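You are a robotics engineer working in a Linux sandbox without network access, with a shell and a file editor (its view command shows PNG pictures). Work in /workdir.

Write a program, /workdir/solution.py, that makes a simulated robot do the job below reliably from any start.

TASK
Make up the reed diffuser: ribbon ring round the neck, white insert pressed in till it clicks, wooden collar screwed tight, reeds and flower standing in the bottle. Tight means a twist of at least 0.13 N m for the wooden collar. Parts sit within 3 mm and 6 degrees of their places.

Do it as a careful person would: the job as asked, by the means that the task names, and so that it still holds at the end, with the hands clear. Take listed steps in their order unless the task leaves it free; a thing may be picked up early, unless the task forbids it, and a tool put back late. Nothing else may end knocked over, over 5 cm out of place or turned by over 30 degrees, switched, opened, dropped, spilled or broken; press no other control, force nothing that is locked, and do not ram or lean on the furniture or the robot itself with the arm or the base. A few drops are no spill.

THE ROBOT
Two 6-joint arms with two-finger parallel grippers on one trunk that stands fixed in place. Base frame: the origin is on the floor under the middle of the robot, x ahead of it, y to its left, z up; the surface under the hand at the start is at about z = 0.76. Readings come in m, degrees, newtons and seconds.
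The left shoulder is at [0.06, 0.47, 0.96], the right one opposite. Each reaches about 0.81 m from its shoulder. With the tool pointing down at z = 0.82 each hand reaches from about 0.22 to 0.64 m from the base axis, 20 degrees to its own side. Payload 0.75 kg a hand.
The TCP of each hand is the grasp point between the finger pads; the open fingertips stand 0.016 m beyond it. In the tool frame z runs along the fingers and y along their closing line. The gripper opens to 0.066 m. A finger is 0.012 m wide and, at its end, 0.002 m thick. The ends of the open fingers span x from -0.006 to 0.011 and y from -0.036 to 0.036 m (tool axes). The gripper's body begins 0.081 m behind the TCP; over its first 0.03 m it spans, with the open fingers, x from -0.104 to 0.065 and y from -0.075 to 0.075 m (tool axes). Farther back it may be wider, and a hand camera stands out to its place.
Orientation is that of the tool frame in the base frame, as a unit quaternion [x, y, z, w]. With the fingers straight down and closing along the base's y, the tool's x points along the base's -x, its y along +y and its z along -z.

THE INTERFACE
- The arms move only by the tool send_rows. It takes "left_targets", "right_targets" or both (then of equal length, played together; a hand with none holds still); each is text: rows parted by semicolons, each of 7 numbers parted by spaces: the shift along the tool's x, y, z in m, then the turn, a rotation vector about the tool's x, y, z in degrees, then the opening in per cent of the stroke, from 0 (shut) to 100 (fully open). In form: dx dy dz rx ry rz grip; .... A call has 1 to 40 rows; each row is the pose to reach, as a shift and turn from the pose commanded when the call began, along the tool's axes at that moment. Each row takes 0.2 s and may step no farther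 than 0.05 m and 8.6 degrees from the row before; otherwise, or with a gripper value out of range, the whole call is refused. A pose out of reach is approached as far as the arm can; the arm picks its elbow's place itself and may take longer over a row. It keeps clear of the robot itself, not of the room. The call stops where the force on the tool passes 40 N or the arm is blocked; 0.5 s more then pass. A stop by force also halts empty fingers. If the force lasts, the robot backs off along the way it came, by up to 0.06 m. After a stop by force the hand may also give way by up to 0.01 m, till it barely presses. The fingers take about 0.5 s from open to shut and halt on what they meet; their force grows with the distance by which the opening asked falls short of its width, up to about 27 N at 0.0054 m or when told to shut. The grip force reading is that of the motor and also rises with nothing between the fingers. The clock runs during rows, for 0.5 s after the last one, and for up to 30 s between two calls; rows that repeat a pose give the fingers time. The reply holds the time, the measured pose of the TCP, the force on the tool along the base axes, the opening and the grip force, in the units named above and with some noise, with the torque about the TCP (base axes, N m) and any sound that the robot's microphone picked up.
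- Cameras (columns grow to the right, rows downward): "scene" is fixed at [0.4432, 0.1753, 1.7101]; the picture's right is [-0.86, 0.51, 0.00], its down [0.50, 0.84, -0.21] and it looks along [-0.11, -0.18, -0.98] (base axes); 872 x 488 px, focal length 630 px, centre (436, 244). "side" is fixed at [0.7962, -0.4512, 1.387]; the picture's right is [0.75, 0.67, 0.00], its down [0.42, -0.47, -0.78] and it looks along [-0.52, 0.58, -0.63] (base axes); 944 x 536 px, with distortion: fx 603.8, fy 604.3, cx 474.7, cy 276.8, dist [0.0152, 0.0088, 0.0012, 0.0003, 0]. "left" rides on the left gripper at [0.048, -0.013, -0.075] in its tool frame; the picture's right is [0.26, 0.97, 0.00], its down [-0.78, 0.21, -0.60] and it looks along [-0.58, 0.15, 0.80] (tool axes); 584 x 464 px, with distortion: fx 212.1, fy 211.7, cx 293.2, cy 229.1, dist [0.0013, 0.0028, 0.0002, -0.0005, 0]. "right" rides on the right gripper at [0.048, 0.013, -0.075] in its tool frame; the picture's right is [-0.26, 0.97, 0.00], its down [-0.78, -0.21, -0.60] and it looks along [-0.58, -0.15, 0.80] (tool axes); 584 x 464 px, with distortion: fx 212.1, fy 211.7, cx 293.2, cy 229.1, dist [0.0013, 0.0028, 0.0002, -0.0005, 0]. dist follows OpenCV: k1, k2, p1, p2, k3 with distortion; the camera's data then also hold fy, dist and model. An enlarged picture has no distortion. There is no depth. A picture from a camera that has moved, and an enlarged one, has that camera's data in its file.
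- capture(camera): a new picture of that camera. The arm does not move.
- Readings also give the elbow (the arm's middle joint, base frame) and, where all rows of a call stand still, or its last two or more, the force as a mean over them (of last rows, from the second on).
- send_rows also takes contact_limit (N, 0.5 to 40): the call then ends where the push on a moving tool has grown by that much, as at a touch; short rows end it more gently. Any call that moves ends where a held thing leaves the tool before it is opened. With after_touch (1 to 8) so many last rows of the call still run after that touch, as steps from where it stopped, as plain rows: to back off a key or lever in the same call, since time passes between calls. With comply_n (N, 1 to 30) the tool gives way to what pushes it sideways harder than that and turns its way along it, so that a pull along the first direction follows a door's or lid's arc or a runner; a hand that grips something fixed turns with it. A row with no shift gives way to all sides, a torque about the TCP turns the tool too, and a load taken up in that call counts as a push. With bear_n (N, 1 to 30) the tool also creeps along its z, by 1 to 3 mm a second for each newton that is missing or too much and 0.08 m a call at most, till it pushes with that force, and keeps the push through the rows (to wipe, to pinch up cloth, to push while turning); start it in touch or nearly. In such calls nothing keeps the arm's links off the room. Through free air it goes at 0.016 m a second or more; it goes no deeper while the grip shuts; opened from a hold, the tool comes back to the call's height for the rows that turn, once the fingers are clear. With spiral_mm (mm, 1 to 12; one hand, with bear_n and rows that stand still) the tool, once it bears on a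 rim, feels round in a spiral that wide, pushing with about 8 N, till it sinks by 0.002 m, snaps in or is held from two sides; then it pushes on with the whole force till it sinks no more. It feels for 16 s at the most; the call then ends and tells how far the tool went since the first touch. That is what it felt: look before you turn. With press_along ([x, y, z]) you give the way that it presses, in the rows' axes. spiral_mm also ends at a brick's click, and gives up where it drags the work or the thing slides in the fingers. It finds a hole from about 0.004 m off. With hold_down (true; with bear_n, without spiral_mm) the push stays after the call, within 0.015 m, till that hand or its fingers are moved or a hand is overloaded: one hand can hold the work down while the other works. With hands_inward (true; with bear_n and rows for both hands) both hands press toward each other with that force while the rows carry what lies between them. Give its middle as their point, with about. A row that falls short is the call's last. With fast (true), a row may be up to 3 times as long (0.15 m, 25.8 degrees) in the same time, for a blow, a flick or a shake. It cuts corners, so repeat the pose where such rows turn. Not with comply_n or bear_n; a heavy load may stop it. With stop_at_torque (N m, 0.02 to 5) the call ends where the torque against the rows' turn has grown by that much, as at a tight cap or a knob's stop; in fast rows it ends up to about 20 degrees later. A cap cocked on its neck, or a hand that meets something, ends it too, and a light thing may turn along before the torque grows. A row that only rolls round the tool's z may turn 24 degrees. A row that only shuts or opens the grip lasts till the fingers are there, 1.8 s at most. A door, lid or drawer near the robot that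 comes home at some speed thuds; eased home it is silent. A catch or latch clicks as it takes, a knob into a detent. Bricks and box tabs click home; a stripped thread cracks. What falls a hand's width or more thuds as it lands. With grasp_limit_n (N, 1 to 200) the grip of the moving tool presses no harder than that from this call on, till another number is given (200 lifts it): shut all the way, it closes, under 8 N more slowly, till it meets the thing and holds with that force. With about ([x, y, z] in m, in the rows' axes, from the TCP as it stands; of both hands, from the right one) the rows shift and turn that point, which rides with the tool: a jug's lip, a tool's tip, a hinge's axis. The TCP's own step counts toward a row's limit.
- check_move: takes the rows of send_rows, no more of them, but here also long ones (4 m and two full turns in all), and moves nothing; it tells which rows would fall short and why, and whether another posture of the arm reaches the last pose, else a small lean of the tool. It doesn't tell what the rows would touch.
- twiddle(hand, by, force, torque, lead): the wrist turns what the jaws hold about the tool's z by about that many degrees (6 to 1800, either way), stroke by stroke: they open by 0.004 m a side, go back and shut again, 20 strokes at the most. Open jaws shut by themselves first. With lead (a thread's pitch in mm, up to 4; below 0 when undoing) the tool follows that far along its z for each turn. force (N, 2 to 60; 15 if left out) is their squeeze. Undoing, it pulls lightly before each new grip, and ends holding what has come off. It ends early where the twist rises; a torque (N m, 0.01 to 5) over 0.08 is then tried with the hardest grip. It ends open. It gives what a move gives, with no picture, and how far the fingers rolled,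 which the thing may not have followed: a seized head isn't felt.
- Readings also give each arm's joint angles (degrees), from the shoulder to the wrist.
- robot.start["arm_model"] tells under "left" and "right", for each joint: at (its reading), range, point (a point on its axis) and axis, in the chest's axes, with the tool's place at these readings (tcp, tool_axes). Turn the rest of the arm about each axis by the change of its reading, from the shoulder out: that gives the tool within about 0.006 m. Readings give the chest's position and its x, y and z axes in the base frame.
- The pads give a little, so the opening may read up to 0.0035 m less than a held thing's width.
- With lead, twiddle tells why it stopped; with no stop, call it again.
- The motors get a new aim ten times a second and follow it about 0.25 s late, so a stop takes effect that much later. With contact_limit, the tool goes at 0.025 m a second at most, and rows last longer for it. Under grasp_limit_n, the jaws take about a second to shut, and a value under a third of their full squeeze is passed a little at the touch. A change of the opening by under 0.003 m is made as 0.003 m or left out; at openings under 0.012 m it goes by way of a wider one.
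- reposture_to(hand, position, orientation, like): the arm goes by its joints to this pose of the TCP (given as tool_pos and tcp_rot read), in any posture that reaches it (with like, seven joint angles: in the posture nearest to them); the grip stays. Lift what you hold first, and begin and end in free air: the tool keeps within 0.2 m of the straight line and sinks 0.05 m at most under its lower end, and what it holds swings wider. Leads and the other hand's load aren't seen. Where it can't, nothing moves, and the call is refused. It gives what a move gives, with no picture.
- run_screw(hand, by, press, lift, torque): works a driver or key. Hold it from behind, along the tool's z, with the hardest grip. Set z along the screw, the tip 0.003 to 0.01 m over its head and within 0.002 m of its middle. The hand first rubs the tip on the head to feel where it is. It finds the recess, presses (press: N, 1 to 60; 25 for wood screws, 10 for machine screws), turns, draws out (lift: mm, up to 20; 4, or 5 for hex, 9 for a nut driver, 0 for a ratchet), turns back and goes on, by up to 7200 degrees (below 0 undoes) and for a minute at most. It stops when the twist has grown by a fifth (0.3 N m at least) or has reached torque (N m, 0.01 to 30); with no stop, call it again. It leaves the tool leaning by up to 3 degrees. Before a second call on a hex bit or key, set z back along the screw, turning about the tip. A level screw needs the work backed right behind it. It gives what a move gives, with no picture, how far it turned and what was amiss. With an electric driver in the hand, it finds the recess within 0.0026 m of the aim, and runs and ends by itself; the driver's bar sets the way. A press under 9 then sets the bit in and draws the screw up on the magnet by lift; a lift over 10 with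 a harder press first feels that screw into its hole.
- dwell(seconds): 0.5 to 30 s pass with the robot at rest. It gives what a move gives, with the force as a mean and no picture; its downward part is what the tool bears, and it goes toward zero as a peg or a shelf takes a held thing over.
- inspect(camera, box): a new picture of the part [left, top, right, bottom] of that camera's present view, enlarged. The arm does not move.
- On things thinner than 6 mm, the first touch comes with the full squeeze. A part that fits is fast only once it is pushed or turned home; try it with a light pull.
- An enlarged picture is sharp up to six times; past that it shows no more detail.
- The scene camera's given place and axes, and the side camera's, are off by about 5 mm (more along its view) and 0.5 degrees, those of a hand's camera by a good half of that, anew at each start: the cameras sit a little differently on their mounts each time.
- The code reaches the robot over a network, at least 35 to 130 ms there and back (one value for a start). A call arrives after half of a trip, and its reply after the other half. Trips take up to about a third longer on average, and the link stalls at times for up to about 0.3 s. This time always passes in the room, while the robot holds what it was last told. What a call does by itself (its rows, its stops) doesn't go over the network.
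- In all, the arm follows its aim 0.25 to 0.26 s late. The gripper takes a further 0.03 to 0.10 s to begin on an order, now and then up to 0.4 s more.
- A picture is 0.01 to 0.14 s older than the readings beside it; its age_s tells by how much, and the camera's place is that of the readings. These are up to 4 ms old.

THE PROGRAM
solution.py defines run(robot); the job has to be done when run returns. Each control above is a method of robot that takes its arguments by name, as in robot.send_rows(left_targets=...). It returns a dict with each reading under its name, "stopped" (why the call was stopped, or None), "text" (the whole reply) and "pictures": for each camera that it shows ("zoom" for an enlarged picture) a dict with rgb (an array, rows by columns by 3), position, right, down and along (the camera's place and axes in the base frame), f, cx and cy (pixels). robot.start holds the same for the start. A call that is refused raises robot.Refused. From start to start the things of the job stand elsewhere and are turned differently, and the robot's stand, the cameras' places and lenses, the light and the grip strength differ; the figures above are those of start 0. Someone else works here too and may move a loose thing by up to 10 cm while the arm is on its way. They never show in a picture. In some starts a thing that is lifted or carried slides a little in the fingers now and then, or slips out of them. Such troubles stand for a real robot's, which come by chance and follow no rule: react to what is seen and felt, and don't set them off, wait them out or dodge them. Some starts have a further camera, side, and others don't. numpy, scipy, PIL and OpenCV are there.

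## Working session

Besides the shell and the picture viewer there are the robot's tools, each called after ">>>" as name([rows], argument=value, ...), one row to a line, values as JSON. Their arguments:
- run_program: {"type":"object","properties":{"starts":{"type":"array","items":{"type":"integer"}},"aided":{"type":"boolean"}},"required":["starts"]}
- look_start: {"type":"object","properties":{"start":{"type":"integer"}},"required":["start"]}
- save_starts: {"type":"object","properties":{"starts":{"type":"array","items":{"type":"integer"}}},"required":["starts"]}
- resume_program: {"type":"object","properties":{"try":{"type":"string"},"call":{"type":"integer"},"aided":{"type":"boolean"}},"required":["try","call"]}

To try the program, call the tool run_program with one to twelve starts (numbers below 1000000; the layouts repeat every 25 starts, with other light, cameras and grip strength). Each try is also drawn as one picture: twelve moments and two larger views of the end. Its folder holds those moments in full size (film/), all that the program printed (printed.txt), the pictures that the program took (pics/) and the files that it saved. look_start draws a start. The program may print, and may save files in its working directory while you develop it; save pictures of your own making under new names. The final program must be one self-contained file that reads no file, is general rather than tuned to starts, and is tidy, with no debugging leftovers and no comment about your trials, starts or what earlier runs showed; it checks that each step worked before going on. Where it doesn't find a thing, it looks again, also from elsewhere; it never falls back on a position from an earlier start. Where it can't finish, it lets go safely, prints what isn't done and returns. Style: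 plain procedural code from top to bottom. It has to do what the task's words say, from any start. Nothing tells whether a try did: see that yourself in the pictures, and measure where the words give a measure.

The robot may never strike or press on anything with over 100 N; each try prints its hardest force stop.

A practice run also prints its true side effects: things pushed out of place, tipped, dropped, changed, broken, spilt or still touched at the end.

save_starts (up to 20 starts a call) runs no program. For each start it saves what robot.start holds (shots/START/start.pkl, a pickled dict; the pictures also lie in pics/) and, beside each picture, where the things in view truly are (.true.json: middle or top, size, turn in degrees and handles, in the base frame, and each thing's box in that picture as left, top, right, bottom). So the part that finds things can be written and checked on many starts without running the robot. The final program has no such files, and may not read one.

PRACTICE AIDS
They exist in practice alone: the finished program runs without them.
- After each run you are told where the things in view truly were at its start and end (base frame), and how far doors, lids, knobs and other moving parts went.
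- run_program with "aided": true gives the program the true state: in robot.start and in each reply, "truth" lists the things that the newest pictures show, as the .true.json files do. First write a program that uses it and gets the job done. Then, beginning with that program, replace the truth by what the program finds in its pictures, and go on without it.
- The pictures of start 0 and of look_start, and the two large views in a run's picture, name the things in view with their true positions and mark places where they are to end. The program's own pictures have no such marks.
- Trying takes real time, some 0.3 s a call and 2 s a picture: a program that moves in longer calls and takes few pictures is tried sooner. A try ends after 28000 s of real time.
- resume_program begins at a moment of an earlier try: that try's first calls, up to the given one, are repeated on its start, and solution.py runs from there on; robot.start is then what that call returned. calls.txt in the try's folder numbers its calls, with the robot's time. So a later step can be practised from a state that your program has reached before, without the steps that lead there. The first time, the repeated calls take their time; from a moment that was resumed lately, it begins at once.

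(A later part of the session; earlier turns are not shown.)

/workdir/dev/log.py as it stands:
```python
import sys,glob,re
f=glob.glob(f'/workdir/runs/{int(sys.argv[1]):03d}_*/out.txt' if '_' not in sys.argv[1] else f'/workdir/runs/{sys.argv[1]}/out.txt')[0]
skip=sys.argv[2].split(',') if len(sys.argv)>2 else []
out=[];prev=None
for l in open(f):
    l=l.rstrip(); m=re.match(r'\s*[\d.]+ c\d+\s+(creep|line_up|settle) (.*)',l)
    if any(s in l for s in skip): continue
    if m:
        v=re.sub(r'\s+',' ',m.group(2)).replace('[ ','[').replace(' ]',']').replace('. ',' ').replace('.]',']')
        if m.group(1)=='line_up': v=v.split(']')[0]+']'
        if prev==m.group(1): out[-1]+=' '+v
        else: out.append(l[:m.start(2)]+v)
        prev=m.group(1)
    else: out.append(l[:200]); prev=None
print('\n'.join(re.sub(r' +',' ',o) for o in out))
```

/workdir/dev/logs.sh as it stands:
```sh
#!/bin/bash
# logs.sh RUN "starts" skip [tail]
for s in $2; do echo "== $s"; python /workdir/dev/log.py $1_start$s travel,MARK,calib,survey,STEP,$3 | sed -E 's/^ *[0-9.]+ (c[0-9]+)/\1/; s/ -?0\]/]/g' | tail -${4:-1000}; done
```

```bash
cd /workdir && cat src/p6_parts.py
```

```text
# ---------------------------------------------------------------- taking and setting down the round parts

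# How each part is held: its width, the grip force, the height on it where the pads' middle line
# crosses its axis, and the height of the fingers' lowest corner.
GRASP = {"ring": Record(width=0.040, force=12, height=0.007, floor=0.002),
         "insert": Record(width=0.026, force=200, height=0.012, floor=0.0072),
         "collar": Record(width=0.039, force=200, height=0.016, floor=0.006),
         "bottle": Record(width=0.026, force=200, height=0.111, floor=0.103)}
BEARINGS = np.arange(0, 360, 15.0)
# The tool's leans and rolls for taking a part, from the best to the worst.
LEANS = [(0, 0), (10, 0), (10, 180), (20, 0), (20, 180), (30, 180), (40, 180), (50, 180), (30, 0), (40, 0), (50, 0)]


def grip_point(name, lean):
    """The point of the tool that goes to a part's axis."""
    grasp, lean = GRASP[name], np.radians(lean)
    return (FINGERTIP - (grasp.height - grasp.floor - 0.006 * np.sin(lean)) / np.cos(lean)) * Z


def bottle_parts(cell):
    return ("bottle", *cell.fitted)


def merits(cell, arm, point, place, axes, hand, but=(), spare=0.03):
    """For each way to turn the tool: the posture that has its point at place, and from 0 to 1 how well it suits."""
    joints = joints_for(arm, place - axes @ point, axes)
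    merit = np.minimum(range_left(joints) / 6, range_left(joints + 10 * RAISE) / 2)
    avoid = obstacles(cell, arm, but, other=False)
    for rise in (0, 3, 6, 9):
        able = merit > 0
        gap = clearance(arm, joints[able] + rise * RAISE, hand, avoid, spare)
        merit[able] = np.minimum(merit[able], (gap - 0.002) / 0.016)
    return joints, np.minimum(merit, 1)


def awkwardness(joints):
    return 0.0015 * np.abs(joints[..., 3]) + 0.0005 * np.abs(joints[..., 5])


def best_pose(cell, arm, point, place, axes, hand, but=(), allowed=True):
    """The best of the ways to turn the tool; its score is below 0 if none will do."""
    joints, merit = merits(cell, arm, point, place, axes, hand, but)
    score = np.where((merit > 0) & allowed, 1 + merit - awkwardness(joints), -9)
    best = np.argmax(score)
    return Record(arm=arm, point=point, axes=axes[best], joints=joints[best], score=score[best])


def waist_bearings(arm, place):
    """Bearings of the tool at which its fingers close about the way that the waist moves them."""
    return heading(place - arm.shoulder) + np.array([-24, -12, 0, 12, 24, 156, 204])


def plan_carry(cell, thing, goal):
    """The best hand and lean to take a part and to hold it over a goal; None if no hand can do both.

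    Work at the bottle's neck takes an almost upright tool, whose camera sees both the part and the bottle.
    """
    name, grasp, plans = thing.name, GRASP[thing.name], []
    hand, to_neck = hand_beads(min(grasp.width + 0.022, STROKE)), goal[2] > TABLE + 0.05
    but = (name,) + bottle_parts(cell) * bool(to_neck)
    for rank, (lean, roll) in enumerate(LEANS[:(2 if name == "insert" else 4) if to_neck else None]):
        axes, point = tool_axes(BEARINGS, lean, roll), grip_point(name, lean)
        beside_bow = np.abs(axes[:, :, 1] @ thing.axes[:, 1]) < 0.33 if name == "ring" else True
        for arm in cell.arms:
            plan = best_pose(cell, arm, point, thing.place + grasp.height * Z, axes, hand,
                             but if thing.place[2] > TABLE + 0.05 else (name,), beside_bow)
            if plan.score > 0:
                there = tool_axes(waist_bearings(arm, goal), lean, roll) if name == "insert" and to_neck else axes
                plan.score = min(plan.score, best_pose(cell, arm, point, goal + grasp.height * Z, there, hand, but).score)
                plan.score -= 0.04 * rank
                plans.append(plan)
        if any(plan.score > 1.6 for plan in plans):
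            break
    return max((plan for plan in plans if plan.score > 0), key=lambda plan: plan.score, default=None)


def go_over(cell, arm, joints, height):
    """Bring a hand to stand some height over a posture, with the other arm out of the way."""
    park(cell, other_arm(cell, arm))
    travel(cell, arm, raised(arm, joints, height))


def look_at_part(cell, arm, name, within):
    """Measure a part on the table with a hand's camera, and check that it is within a distance of its mapped place."""
    thing = cell.things[name]
    top = STACK[name][-1][2] * Z
    for spare, radius in ((0.04, 0.012), (0.5, 0.12)):
        view = look(cell, arm, thing.place + [0 * top, top], spare)
        found = locate(cell, view, name, thing.place, radius)
        if found:
            set_thing(cell, on_table(view, found))
            dbg("   seen", name, np.round((cell.things[name].place - thing.place)[:2] * 1000, 1), round(found.match, 2))  #DBG
            if norm(cell.things[name].place - thing.place) < within:
                return found
            break
    raise RuntimeError(f"the {name} isn't where it was")


def holding(arm):
    if arm.load.name in BARE:
        return 0.0003 < arm.opening < 0.006
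    return -0.006 < arm.opening - GRASP[arm.load.name].width < 0.004


def close_on(cell, name, plan):
    """Come down on a part that the hand is lined up with, and grasp it."""
    arm, grasp, thing = plan.arm, GRASP[name], cell.things[name]
    if lower(cell, arm, plan.point, along(thing, grasp.height)[2], 0.0012) > 0.004:
        raise RuntimeError(f"the hand doesn't get down to the {name}")
    dbg("   at grasp", (point_now(arm, plan.point) - along(thing, grasp.height)) * 1000)  #DBG
    set_grip(cell, arm, 0, grasp.force)
    hold(arm, cell.things.pop(name))
    arm.load.place[1] -= along(arm.load, grasp.height)[1]
    dbg("   opening", arm.opening)  #DBG
    if not holding(arm):
        raise RuntimeError(f"the hand missed the {name}")


def take(cell, name, plan):
    """Grasp a part that stands on the table, and lift it."""
    arm, grasp = plan.arm, GRASP[name]
    dbg("take", name, arm.side, np.round(plan.joints), round(angle_between(plan.axes[:, 2], -Z)), round(plan.score, 2))  #DBG
    set_grip(cell, arm, grasp.width + 0.022)
    go_over(cell, arm, plan.joints, 0.06)
    look_at_part(cell, arm, name, 0.01)
    line_up(cell, arm, plan.point, along(cell.things[name], grasp.height), plan.axes, 0.003)
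    lower(cell, arm, plan.point, TABLE + grasp.height + 0.03, 0.004)
    look_at_part(cell, arm, name, 0.005)
    line_up(cell, arm, plan.point, along(cell.things[name], grasp.height), plan.axes, 0.0012)
    close_on(cell, name, plan)
    lift(cell, arm, 0.025 if name == "bottle" else 0.05)


def upright(arm, bearings=BEARINGS):
    """The ways to turn a tool so that its load stands upright."""
    return turn(2, bearings) @ turn(1, 180) @ swing(arm.load.axes[:, 2], -Z)


def release(cell, arm, width):
    set_grip(cell, arm, width)
    thing, arm.load = carried(arm), None
    set_thing(cell, thing)


def free_spots(cell, thing):
    """Places on bare cloth with room round them for a thing, nearest first."""
    grid = table_grid((0.19, -0.31), (0.63, 0.31))
    own = norm(grid[..., :2] - thing.place[:2]) < (0.05 if thing.name in cell.things else 0)
    bare = band(np.maximum(level_masks(look(cell), grid, TABLE).cloth, own), 0, 0.042)
    spots = grid[::13, ::13][bare[::13, ::13] > 0.9] + TABLE * Z
    others = thing_beads([other for key, other in cell.things.items() if key != thing.name])
    spots = spots[(norm(spots[:, None, :2] - others[:, :2]) - others[:, 3]).min(axis=1) > 0.045]
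    return spots[np.argsort(norm(spots - thing.place))]


def plan_set_down(cell, arm, place):
    hand = hand_beads(min(GRASP[arm.load.name].width + 0.022, STROKE))
    return best_pose(cell, arm, arm.load.place, place, upright(arm), hand)


def set_down(cell, arm, place):
    """Stand the part in a hand on the table."""
    name, plan = arm.load.name, plan_set_down(cell, arm, place)
    if plan.score < 0:
        raise RuntimeError(f"the hand can't put the {name} down")
    travel(cell, arm, raised(arm, plan.joints, 0.03), margin=0.015, pace=0.5 if name == "bottle" else 1.0)
    line_up(cell, arm, arm.load.place, place, plan.axes, 0.004, skew=1.0)
    lower(cell, arm, arm.load.place, TABLE - 0.002)
    release(cell, arm, GRASP[name].width + 0.022)
    set_thing(cell, Record(name=name, place=place, axes=turn(2, heading(cell.things[name].axes[:, 0]))))
    lift(cell, arm, 0.05)
    look_at_part(cell, arm, name, 0.015)


def fetch(cell, name):
    """Get a part into a hand that can hold it over the bottle, by way of the other hand if need be."""
    for arm in cell.arms:
        if arm.load and arm.load.name == name:
            return arm
    thing, mouth = cell.things[name], along(cell.things["bottle"], MOUTH)
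    plan = plan_carry(cell, thing, mouth)
    if plan is None or plan.score < 1.15:
        for arm in cell.arms:
            park(cell, arm)
        for place in free_spots(cell, thing):
            onward = plan_carry(cell, Record(name=name, place=place, axes=thing.axes), mouth)
            first = onward and onward.score > 1.5 and plan_carry(cell, thing, place)
            if first and first.score > (plan.score + 0.1 if plan else 0):
                take(cell, name, first)
                measure_load(cell, first.arm)
                set_down(cell, first.arm, place)
                plan = plan_carry(cell, cell.things[name], mouth)
                break
    if plan is None:
        raise RuntimeError(f"no hand can bring the {name} to the bottle")
    take(cell, name, plan)
    return plan.arm


def fit_swung(cell, view, thing, pivot, axis):
    """Fit a part that may have swung about an axis through a pivot."""
    edges_of, best = shaded_outline if thing.name == "insert" else outline, None
    for degrees in (0, 12, -12, 24, -24, 36, -36):
        swung = spin(np.radians(degrees) * axis)
        found = Record(name=thing.name, place=pivot + swung @ (thing.place - pivot), axes=swung @ thing.axes)
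        for reach, lean in ((0.004, 8.0), (0.001, 4.0)):
            found = refit(cell, view, found, reach=reach, slack=(0.004,) * 3, lean=lean, edges_of=edges_of)
        if best is None or found.match > best.match + 0.03:
            best = found
        if best.match > 0.8:
            break
    dbg("   swung", thing.name, round(best.match, 2), np.round((best.place - thing.place) * 1000, 1), np.round(best.axes[:2, 2] * 57.3, 1))  #DBG
    dbg_compare(best)  #DBG
    return best


def fit_load(cell, arm):
    thing, grasp = carried(arm), GRASP[arm.load.name]
    pinch = along(thing, grasp.height)
    return fit_swung(cell, look(cell, arm, pinch, 0.012 + 0.5 * grasp.width), thing, pinch, tool_pose(arm)[1][:, 1])


def measure_load(cell, arm):
    """See how a hand holds its part, which may have slid or swung between the fingers."""
    found = fit_load(cell, arm)
    if not holding(arm) or not found.good:
        raise RuntimeError(f"the {found.name} has slipped in the fingers")
    hold(arm, found)


def measure_bottle(cell, arm):
    """Measure the bottle closely, from a hand that is over it. Gives the place of its mouth."""
    bottle = cell.things["bottle"]
    view = look(cell, arm, bottle.place + [0.06 * Z, (MOUTH + 0.01) * Z], 0.03)
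    screens = others_than(cell, "bottle")
    found = refit(cell, view, bottle, screens, reach=0.002, slack=(0.002, 0.002, 0.001), lean=0.3, edges_of=rim_outline)
    if found.count:
        found = refit(cell, view, found, screens, reach=0.0007, slack=(0.002,) * 3, lean=0.3, edges_of=rim_outline)
    dbg("   bottle", round(found.match, 2))  #DBG
    dbg_compare(found)  #DBG
    if not found.good:
        raise RuntimeError("the bottle isn't where it was")
    return along(found, MOUTH)


def measure_on_neck(cell, arm, name):
    """The pose of a part that sits about upright on the bottle, as the hand over it sees it, and how far above its seat."""
    bottle = look_at_part(cell, arm, "bottle", 0.015)
    seat, best = along(bottle, SEAT[name]), None
    view = look(cell, arm, seat + STACK[name][-1][2] / 2 * Z, 0.035)
    neck = [Record(name="neck", place=bottle.place, axes=np.eye(3))] * (name == "ring")
    for rise in (0, 0.005):
        found = Record(name=name, place=seat + rise * Z, axes=np.eye(3))
        for reach in (0.004, 0.001):
            found = refit(cell, view, found, neck, reach=reach, slack=(0.002,) * 3, lean=0.5 if name == "ring" else 3.0)
        if best is None or found.match > best.match + 0.05:
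            best = found
    best.rise = (best.place - seat)[2]
    best.good = best.match > GOOD_MATCH[name] - 0.15 and norm((best.place - seat)[:2]) < 0.004
    dbg("   on neck", name, round(best.match, 2), np.round((best.place - seat) * 1000, 1), np.round(best.axes[:2, 2] * 57.3, 1))  #DBG
    return best


def check_on_neck(cell, arm, name, rise, tilt):
    """Check that a part sits on the bottle, no higher and no more tilted than given, and count it as fitted."""
    cell.things.pop(name, None)
    found = measure_on_neck(cell, arm, name)
    dbg_true(name)  #DBG
    if not found.good or found.rise > rise or angle_between(found.axes[:, 2], Z) > tilt:
        raise RuntimeError(f"the {name} doesn't sit right on the bottle")
    cell.fitted.append(name)
    set_thing(cell, cell.things["bottle"])


def enter_neck(cell, arm, plan):
    """Line a ring or collar up with the bottle's mouth and lower it a little over the rim. Gives the mouth, or None if it caught."""
    look_at_part(cell, arm, "bottle", 0.015)
    for above, tolerance in ((0.025, 0.002), (0.007, 0.001), (-0.005, 0.0005)):
        mouth = measure_bottle(cell, arm)
        if above > 0:
            measure_load(cell, arm)
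        axes = swing(plan.axes @ arm.load.axes[:, 2], Z) @ plan.axes
        line_up(cell, arm, arm.load.place, mouth, axes, tolerance)
        short = lower(cell, arm, arm.load.place, mouth[2] + above, 0.002 if above > 0 else 0.001)
    thought, found = carried(arm), fit_load(cell, arm)
    dbg("   entered", round(short * 1000, 1), np.round((thought.place - mouth) * 1000, 1))  #DBG
    if short < 0.0025 and angle_between(found.axes[:, 2], thought.axes[:, 2]) < 8 and (found.place - thought.place)[2] < 0.003:
        return mouth
    lift(cell, arm, 0.05)
    return None


def slip_over_neck(cell, name, height):
    """Fetch the ring or the collar, lower it over the bottle's neck to a height, and let go."""
    arm = fetch(cell, name)
    plan = best_pose(cell, arm, arm.load.place, along(cell.things["bottle"], MOUTH), upright(arm), hand_beads(STROKE), bottle_parts(cell))
    if plan.score < 0:
        raise RuntimeError(f"the hand can't hold the {name} over the bottle")
    go_over(cell, arm, plan.joints, 0.055)
    for _ in range(4):
        mouth = enter_neck(cell, arm, plan)
        if mouth is not None:
            break
    if mouth is None or lower(cell, arm, arm.load.place, mouth[2] - MOUTH + height) > 0.005:
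        raise RuntimeError(f"the {name} doesn't go over the neck")
    release(cell, arm, GRASP[name].width + 0.02)
    lift(cell, arm, 0.06)
    return arm


def put_ring(cell):
    check_on_neck(cell, slip_over_neck(cell, "ring", SHOULDER + 0.002), "ring", 0.003, 6)
```

```bash
cd /workdir && cat src/p7_insert.py src/p8_collar.py dev/x30.py
```

```text
# ---------------------------------------------------------------- the insert

# The plug has 0.2 mm of play in the bore, less than the arm can aim. Tilted, its low edge goes in first and finds the wall.
TILT, PLUG = 16.0, 0.01003


def low_edge(arm, axes):
    """The point of the tool at the lowest edge of the tilted plug, and the level direction in which that edge lies."""
    up = axes @ arm.load.axes[:, 2]
    return arm.load.place + PLUG * unit(up * up[2] - Z) @ axes, unit(up * [1, 1, 0])


def plan_tilt(cell, arm):
    """How to hold the insert over the bottle, tilted along the fingers' closing line."""
    mouth = along(cell.things["bottle"], MOUTH)
    level = upright(arm, waist_bearings(arm, mouth))
    tilts = spin(np.radians(TILT) * np.vstack([sign * unit(np.cross(Z, level[..., 1])) for sign in (1, -1)]))
    plan = best_pose(cell, arm, arm.load.place, mouth, tilts @ np.vstack([level, level]), hand_beads(0.04), bottle_parts(cell))
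    if plan.score < 0:
        raise RuntimeError("the hand can't hold the insert over the bottle")
    plan.up = plan.axes @ arm.load.axes[:, 2]
    return plan


def aim_at_bore(cell, arm, plan):
    """Bring the plug's low edge just over the bore. Gives the place of the bottle's mouth."""
    look_at_part(cell, arm, "bottle", 0.015)
    for above, tolerance in ((0.026, 0.002), (0.006, 0.0012), (0.002, 0.0008)):
        if above > 0.002:
            mouth = measure_bottle(cell, arm)
            measure_load(cell, arm)
        axes = swing(plan.axes @ arm.load.axes[:, 2], plan.up) @ plan.axes
        edge, low = low_edge(arm, axes)
        line_up(cell, arm, edge, mouth + 0.0058 * low, axes, tolerance, skew=1.5 if above > 0.002 else 3)
        lower(cell, arm, edge, mouth[2] + above, 0.002)
    return mouth


def tipped(bottle, shift):
    """The bottle, tipped over the edge of its foot so that its mouth has moved by shift."""
    rotation, pivot = spin(np.cross(Z, shift) / MOUTH), bottle.place + STACK["bottle"][0][0] * unit(shift)
    return Record(name="bottle", place=pivot + rotation @ (bottle.place - pivot), axes=rotation @ bottle.axes)


def follows(cell, arm, mouth, shift):
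    """Whether the bottle's mouth has come along by a shift, rather than stayed."""
    bottle = Record(name="bottle", place=mouth - MOUTH * Z, axes=np.eye(3))
    view = look(cell, arm, mouth - [0.05 * Z, 0 * Z], 0.035)
    fits = [refit(cell, view, guess, others_than(cell, "bottle"), reach=0.0015, slack=(0.001,) * 3, lean=1.0, edges_of=rim_outline)
            for guess in (bottle, tipped(bottle, shift))]
    moved = (along(max(fits, key=lambda found: found.count), MOUTH) - mouth) @ unit(shift)
    dbg("   follows", np.round([f.match for f in fits], 2), round(moved * 1000, 1), round(norm(shift) * 1000, 1))  #DBG
    return moved > max(norm(shift) - 0.0025, 0.002)


def hook_into_bore(cell, arm, mouth):
    """Dip the plug's low edge into the bore and draw it sideways. Gives whether that draws the bottle along."""
    edge, low = low_edge(arm, tool_pose(arm)[1])
    dbg_where(cell, arm, "aimed", edge, low, mouth)  #DBG
    sink(cell, arm, edge, mouth[2] - 0.0022)
    dbg_where(cell, arm, "dip", edge, low, mouth)  #DBG
    if point_now(arm, edge)[2] > mouth[2] - 0.001:
        return False
    swivel(cell, arm, edge, mouth + 0.0165 * low)
    dbg_where(cell, arm, "swept", edge, low, mouth)  #DBG
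    return follows(cell, arm, mouth, ((point_now(arm, edge) - mouth) @ low - PLUG) * low)


def right_in_bore(cell, arm, mouth):
    """Turn the hooked insert upright, which sinks it, and let the bottle back onto its foot. Gives whether it is well in."""
    edge, low = low_edge(arm, tool_pose(arm)[1])
    sink(cell, arm, edge, mouth[2] - 0.002)
    for out in (0.0165,) * 6 + (0.012,):
        wrist_turn(cell, arm, edge, np.radians(2) * np.cross(low, Z), 0.5 * (mouth + out * low - point_now(arm, edge)))
    dbg_where(cell, arm, "turned", edge, low, mouth)  #DBG
    sink(cell, arm, edge, mouth[2] - 0.006)
    swivel(cell, arm, edge, mouth + 0.0105 * low, 0.003)
    dbg_where(cell, arm, "back", edge, low, mouth)  #DBG
    return point_now(arm, edge)[2] < mouth[2] - 0.0042


def put_insert(cell):
    arm = fetch(cell, "insert")
    plan = plan_tilt(cell, arm)
    go_over(cell, arm, plan.joints, 0.055)
    for _ in range(6):
        mouth = aim_at_bore(cell, arm, plan)
        if hook_into_bore(cell, arm, mouth) and right_in_bore(cell, arm, mouth):
            break
        lift(cell, arm, 0.045)
    else:
        raise RuntimeError("the insert doesn't find the bore")
    release(cell, arm, arm.opening + 0.006)
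    lift(cell, arm, 0.03)
    set_grip(cell, arm, 0.05)
    check_on_neck(cell, arm, "insert", 0.008, 8)


def press_insert(cell):
    """Press the insert home with both fingertips on its rim, harder and harder, until it clicks."""
    tip, top = FINGERTIP * Z, along(cell.things["insert"], STACK["insert"][-1][2])
    plan = max((best_pose(cell, arm, tip, top, tool_axes(BEARINGS, 0), hand_beads(0.017), bottle_parts(cell)) for arm in cell.arms),
               key=lambda plan: plan.score)
    arm = plan.arm
    if plan.score < 0:
        raise RuntimeError("no hand can press on the insert")
    set_grip(cell, arm, 0.05)
    go_over(cell, arm, plan.joints, 0.045)
    for above, tolerance in ((0.025, 0.002), (0.004, 0.001)):
        found = measure_on_neck(cell, arm, "insert")
        if not found.good:
            raise RuntimeError("the insert doesn't show in the bottle")
        top = along(found, STACK["insert"][-1][2])
        line_up(cell, arm, tip, top, plan.axes, tolerance)
        lower(cell, arm, tip, top[2] + above, 0.003)
    set_grip(cell, arm, 0.017)
    home, start, clicked = top[2] - max(found.rise, 0), arm.aim, False
    goal = landing(arm, exact_joints(arm), tip, home - 0.005)
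    for _ in range(30):
        reply = send(cell, arm, list(line(arm.aim, arm.aim + 0.7 * (goal - exact_joints(arm)), 3)[1:]))
        clicked = "snap" in reply["text"] or "click" in reply["text"]
        if clicked or reply["stopped"] or abs(arm.force[2]) > 34 or point_now(arm, tip)[2] < home - 0.0045:
            break
    dbg("   pressed", clicked, arm.force, np.round((point_now(arm, tip) - top) * 1000, 1), np.round(arm.aim - start, 1))  #DBG
    send(cell, arm, list(line(arm.aim, start + RAISE, 9)[1:]))
    lift(cell, arm, 0.04)
    if not clicked:
        raise RuntimeError("the insert hasn't clicked")


# ---------------------------------------------------------------- the collar

HOLD_POINT, SCREW_HEIGHT = 0.005 * Z, 0.126
# Side grasps on the bottle's body, with the camera on top: the tool's lean, and the height of the grasp.
HOLDS = [(70, 0.081), (65, 0.070), (60, 0.058), (55, 0.046)]


def hold_plans(cell, arm, place):
    """The ways in which an arm can come down beside a bottle that stands at a place and hold it, best first."""
    lean, height, bearing = np.array([grasp + (bearing,) for grasp in HOLDS for bearing in np.arange(0, 360, 6)]).T
    axes, hand = tool_axes(bearing, lean, 180), hand_beads(STROKE)
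    joints = joints_for(arm, place + height[:, None] * Z - axes @ HOLD_POINT, axes)
    avoid = obstacles(cell, arm, bottle_parts(cell), other=False)
    bottle = placed(np.vstack([SHAPES["bottle"], beads(line(0.1 * Z, 0.122 * Z, 3), 0.021)]), place, np.eye(3))
    merit = np.minimum(range_left(joints) / 6, 1)
    for rise in (0, 3, 6, 9):
        able = merit > 0
        room, own = [clearance(arm, joints[able] + rise * RAISE, hand, shape, table=False) for shape in (avoid, bottle)]
        merit[able] = np.min([merit[able], (room - 0.004) / 0.016, (own - 0.001) / 0.004], axis=0)
    return [Record(arm=arm, axes=axes[k], height=height[k], joints=joints[k], merit=merit[k])
            for k in np.argsort(0.1 * np.nan_to_num(awkwardness(joints)) - merit) if merit[k] > 0]


def plan_screwing(cell, place):
    """How one hand can turn the collar of a bottle at a place while the other holds it; None if they can't."""
    hand, best = hand_beads(0.049), None
    for arm in cell.arms:
        axes = tool_axes(BEARINGS, 0)
        joints, merit = merits(cell, arm, 0 * Z, place + SCREW_HEIGHT * Z, axes, hand, bottle_parts(cell))
        order = np.argsort(joints[:, 5] * arm.mirror[5])
        joints, merit, axes = joints[order], merit[order], axes[order]
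        for holder in hold_plans(cell, other_arm(cell, arm), place)[:24] if merit.max() > 0 else ():
            centres, radii = arm_beads(holder.arm, holder.joints[None], hand_beads(0.047))
            both = np.minimum(merit, (clearance(arm, joints, hand, np.c_[centres[0], radii], table=False) - 0.002) / 0.005)
            for steps in (4, 6, 8):
                windows = np.lib.stride_tricks.sliding_window_view(both, steps + 1).min(axis=1)
                k = np.argmax(windows)
                score = min(windows[k], holder.merit)
                if score > 0 and (best is None or score + 0.02 * steps > best.score):
                    best = Record(arm=arm, holder=holder, joints=joints[k], axes=axes[k], stroke=15 * steps, score=score + 0.02 * steps)
    return best


def place_bottle(cell):
    """Move the bottle by its neck, if it stands where one hand can't hold it while the other turns the collar."""
    bottle = cell.things["bottle"]
    here = plan_screwing(cell, bottle.place)
    dbg("place", here and round(here.score, 2))  #DBG
    if here and here.score > 0.5:
        return
    options = []
    for place in free_spots(cell, bottle):
        there = plan_screwing(cell, place)
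        carry = there and there.score > (here.score + 0.15 if here else 0) and plan_carry(cell, bottle, place)
        if carry and low_way_is_clear(cell, carry, place):
            options.append((min(there.score, 0.9) + min(carry.score, 1.5) - 2 * norm(place - bottle.place), len(options), carry, place))
            if len(options) >= 8:
                break
    if options:
        _, _, carry, place = max(options)
        dbg("   moving the bottle", np.round(place - bottle.place, 3))  #DBG
        take(cell, "bottle", carry)
        set_down(cell, carry.arm, place)
        dbg_true("bottle")  #DBG
    elif here is None:
        raise RuntimeError("there is no place to hold the bottle")


def low_way_is_clear(cell, carry, place):
    """Whether the bottle can be carried straight to a place, just above the table."""
    shift = place - cell.things["bottle"].place
    way = placed(SHAPES["bottle"], cell.things["bottle"].place + 0.03 * Z, np.eye(3))[None] + line(0 * shift, shift, 12)[3:, None] @ np.eye(3, 4)
    way, avoid = way.reshape(-1, 1, 4), obstacles(cell, carry.arm, ("bottle",), other=False)
    return np.min(norm(way[..., :3] - avoid[:, :3]) - way[..., 3] - avoid[:, 3]) > 0.012


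def put_collar(cell):
    check_on_neck(cell, slip_over_neck(cell, "collar", 0.1085), "collar", 0.006, 6)


def hold_bottle(cell, holder):
    """Come down beside the bottle and take hold of its body."""
    arm, bottle = holder.arm, cell.things["bottle"]
    set_grip(cell, arm, STROKE)
    go_over(cell, arm, holder.joints, 0.165 - holder.height)
    found = cell.things["collar"]
    view = look(cell, arm, along(found, 0.012), 0.05)
    for reach in (0.008, 0.002):
        found = refit(cell, view, found, reach=reach, slack=(0.006,) * 3, lean=1.0)
    dbg("   side view", round(found.match, 2), np.round((found.place - cell.things["collar"].place) * 1000, 1))  #DBG
    if found.match < 0.45 or norm((found.place - bottle.place)[:2]) > 0.012:
        raise RuntimeError("the bottle isn't where it was")
    place = np.r_[found.place[:2], TABLE + holder.height]
    line_up(cell, arm, HOLD_POINT, place, holder.axes, 0.003, skew=0.8)
    if lower(cell, arm, HOLD_POINT, place[2], 0.003) > 0.008:
        raise RuntimeError("the hand doesn't get down to the bottle")
    set_grip(cell, arm, 0)
    dbg("   hold", arm.opening, np.round((point_now(arm, HOLD_POINT) - place) * 1000, 1), round(tool_pose(arm)[1][2, 1] * 57.3, 1))  #DBG
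    if not 0.042 < arm.opening < 0.051:
        raise RuntimeError("the hand missed the bottle")


def roll(cell, arm, degrees, step=15):
    """Turn the tool about its z with the last joint alone. Gives the twist against that, in N m."""
    goal = arm.aim + np.eye(6)[5] * degrees * arm.mirror[5]
    reply = send(cell, arm, list(line(arm.aim, goal, int(abs(degrees) / step + 1.99))[1:]))
    if reply["stopped"]:
        raise RuntimeError(f"the {arm.side} hand was {reply['stopped']}")
    return reply[arm.side + "_wrist_torque"][2]


def turn_till_tight(cell, arm, stroke_angle):
    """Turn the collar stroke by stroke, in smaller steps once the twist rises, till it is well over the twist asked for."""
    total, firm, twists = 0, 0, [0.04]
    while total < 1100:
        set_grip(cell, arm, 0)
        if abs(arm.opening - GRASP["collar"].width + 0.001) > 0.004:
            raise RuntimeError("the hand missed the collar")
        turned, rise = 0, 0.0
        while turned < stroke_angle:
            step = 3 if rise > 0.06 or firm else 10
            twists.append(roll(cell, arm, step))
            rise = twists[-1] - min(np.median(twists), 0.12)
            turned, firm = turned + step, firm + step if rise > 0.16 else max(firm - step, 0)
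            if rise > 0.21 or firm >= 15:
                dbg("   tight", total + turned, round(np.median(twists), 3), np.round(twists[-14:], 2))  #DBG
                roll(cell, arm, -1.5)
                return
        total += turned
        dbg("   stroke", total, np.round(twists[-6:], 2), arm.opening, np.round(tool_pose(arm)[0] * 1000, 1))  #DBG
        set_grip(cell, arm, 0.049)
        roll(cell, arm, -turned, 22)
    raise RuntimeError("the collar doesn't get tight")


def screw_collar(cell):
    """Hold the bottle with one hand and screw the collar tight with the other."""
    plan = plan_screwing(cell, cell.things["bottle"].place)
    if plan is None:
        raise RuntimeError("the hands can't both get at the bottle")
    arm, holder = plan.arm, plan.holder.arm
    dbg("screw", arm.side, np.round(plan.joints), plan.stroke, round(plan.score, 2), plan.holder.height, np.round(plan.holder.joints))  #DBG
    hold_bottle(cell, plan.holder)
    set_grip(cell, arm, 0.054)
    travel(cell, arm, raised(arm, plan.joints, 0.05), margin=0.015)
    base = along(cell.things["bottle"], SEAT["collar"])
    view = look(cell, arm, base + 0.012 * Z, 0.05)
    guesses = spot(view, "collar", table_grid(base[:2] - 0.06, base[:2] + 0.06), base[2])
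    found = guesses and refit(cell, view, guesses[0], reach=0.003, slack=(0.004, 0.004, 0.002), lean=2.0)
    if not found or not found.good or norm(found.place - base) > 0.015:
        raise RuntimeError("the collar doesn't show on the bottle")
    dbg_compare(found)  #DBG
    line_up(cell, arm, 0 * Z, np.r_[found.place[:2], TABLE + SCREW_HEIGHT], plan.axes, 0.001, skew=1.0)
    if lower(cell, arm, 0 * Z, TABLE + SCREW_HEIGHT) > 0.005:
        raise RuntimeError("the hand doesn't get down to the collar")
    turn_till_tight(cell, arm, plan.stroke)
    set_grip(cell, arm, 0.052)
    lift(cell, arm, 0.05)
    park(cell, arm)
    set_grip(cell, holder, STROKE)
    lift(cell, holder, 0.165 - plan.holder.height)
    park(cell, holder)
    dbg_true("collar", "bottle")  #DBG
def job(cell):
    steps=[get_ready,place_bottle,put_ring,put_insert,press_insert,put_collar,screw_collar]
    for k,step in enumerate(steps):
        if k<getattr(cell,'stage',0): continue
        dbg('STEP',step.__name__)
        try: step(cell)
        except RuntimeError as e:
            dbg('ERR',e); print(step.__name__,e); look(cell); dbg_true('ring','insert','collar','bottle'); return
        cell.stage=k+1; dbg_mark(cell,'s%d'%(k+1))
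    print('ok',_ST.t,_ST.calls)
```

```bash
cd /workdir && dev/logs.sh 055 "2" line_up,creep 45; dev/logs.sh 055 "4" line_up,creep 30
```

```text
== 2
c50 place 1.02
c50 take ring left [ 40. 27. 110. 4. 45. -21.] 0 1.98
c53 seen ring [ 1.1 -0.2] 0.9
c57 seen ring [-0.5 0.3] 0.92
c63 at grasp [-1.5837 0.8347 -0.8386]
c64 opening 0.0382
c67 seen bottle [0.2 1.3] 0.86
c68 bottle 0.76
c68 CMP bottle [ 9.2 4.1 -2.1] 0.7 0
c69 swung ring 0.9 [ 3.6 -1.4 -3. ] [-4.6 4.4]
c76 bottle 0.81
c76 CMP bottle [ 9.4 3.9 -1.6] 0.4 0
c77 swung ring 0.88 [-0.2 0.2 0.3] [-2. 1.5]
c83 bottle 0.81
c83 CMP bottle [ 9.2 4. -1.8] 0.4 0
c93 swung ring 0.76 [-0.2 -0.9 1.5] [-9.1 8.6]
c93 entered -0.6 [-0.1 0.9 -5.6]
c95 seen bottle [ 0.1 -0.1] 0.82
c96 bottle 0.75
c96 CMP bottle [ 9.3 4.1 -2.2] 0.5 0
c97 swung ring 0.92 [ 0.6 -0.5 1.9] [-11.8 11.3]
c97 ERR the left hand can't reach far enough
c98 TRUE ring [0.4435 0.0784 0.9205] yaw -151.0 tilt 16
c98 TRUE insert [ 0.391 -0.13 0.7595] yaw 104.0 tilt 0
c98 TRUE collar [0.249 0.109 0.76 ] yaw 96.0 tilt 0
c98 TRUE bottle [0.442 0.08 0.76 ] yaw 37.0 tilt 0
== 4
c50 place 0.87
c50 take ring left [ 42. 22. 120. 0. 37. 73.] 0 1.96
c53 seen ring [-1.7 -0.7] 0.93
c57 seen ring [-0.2 0.4] 0.93
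c64 at grasp [0.5673 0.0548 0.7944]
c65 opening 0.0393
c68 seen bottle [-0.5 0.9] 0.83
c69 bottle 0.8
c69 CMP bottle [-3.5 -0.7 -0.4] 0.4 0
c70 swung ring 0.82 [ 1. -0. -1.1] [-3.4 3.5]
c75 bottle 0.79
c75 CMP bottle [-3.4 -0.8 0.3] 0.6 0
c76 swung ring 0.76 [-0. 0. -0.] [-2.1 2.1]
c85 bottle 0.74
c85 CMP bottle [-3.7 -1. 0. ] 0.3 0
c100 swung ring 0.6 [-0.7 -0.1 -0. ] [ 8. -5.7]
c100 entered -4.4 [-0.6 0.3 -9.4]
c102 seen bottle [ 1.7 -0.9] 0.69
c103 bottle 0.46
c103 CMP bottle [-1.6 -1.2 -0.3] 0.3 0
c103 ERR the bottle isn't where it was
c104 TRUE ring [0.4898 0.083 0.9205] yaw 48.0 tilt 7
c104 TRUE insert [ 0.348 -0.01 0.7595] yaw -133.0 tilt 0
c104 TRUE collar [ 0.359 -0.124 0.76 ] yaw 9.0 tilt 0
c104 TRUE bottle [0.489 0.086 0.76 ] yaw -109.0 tilt 0
```

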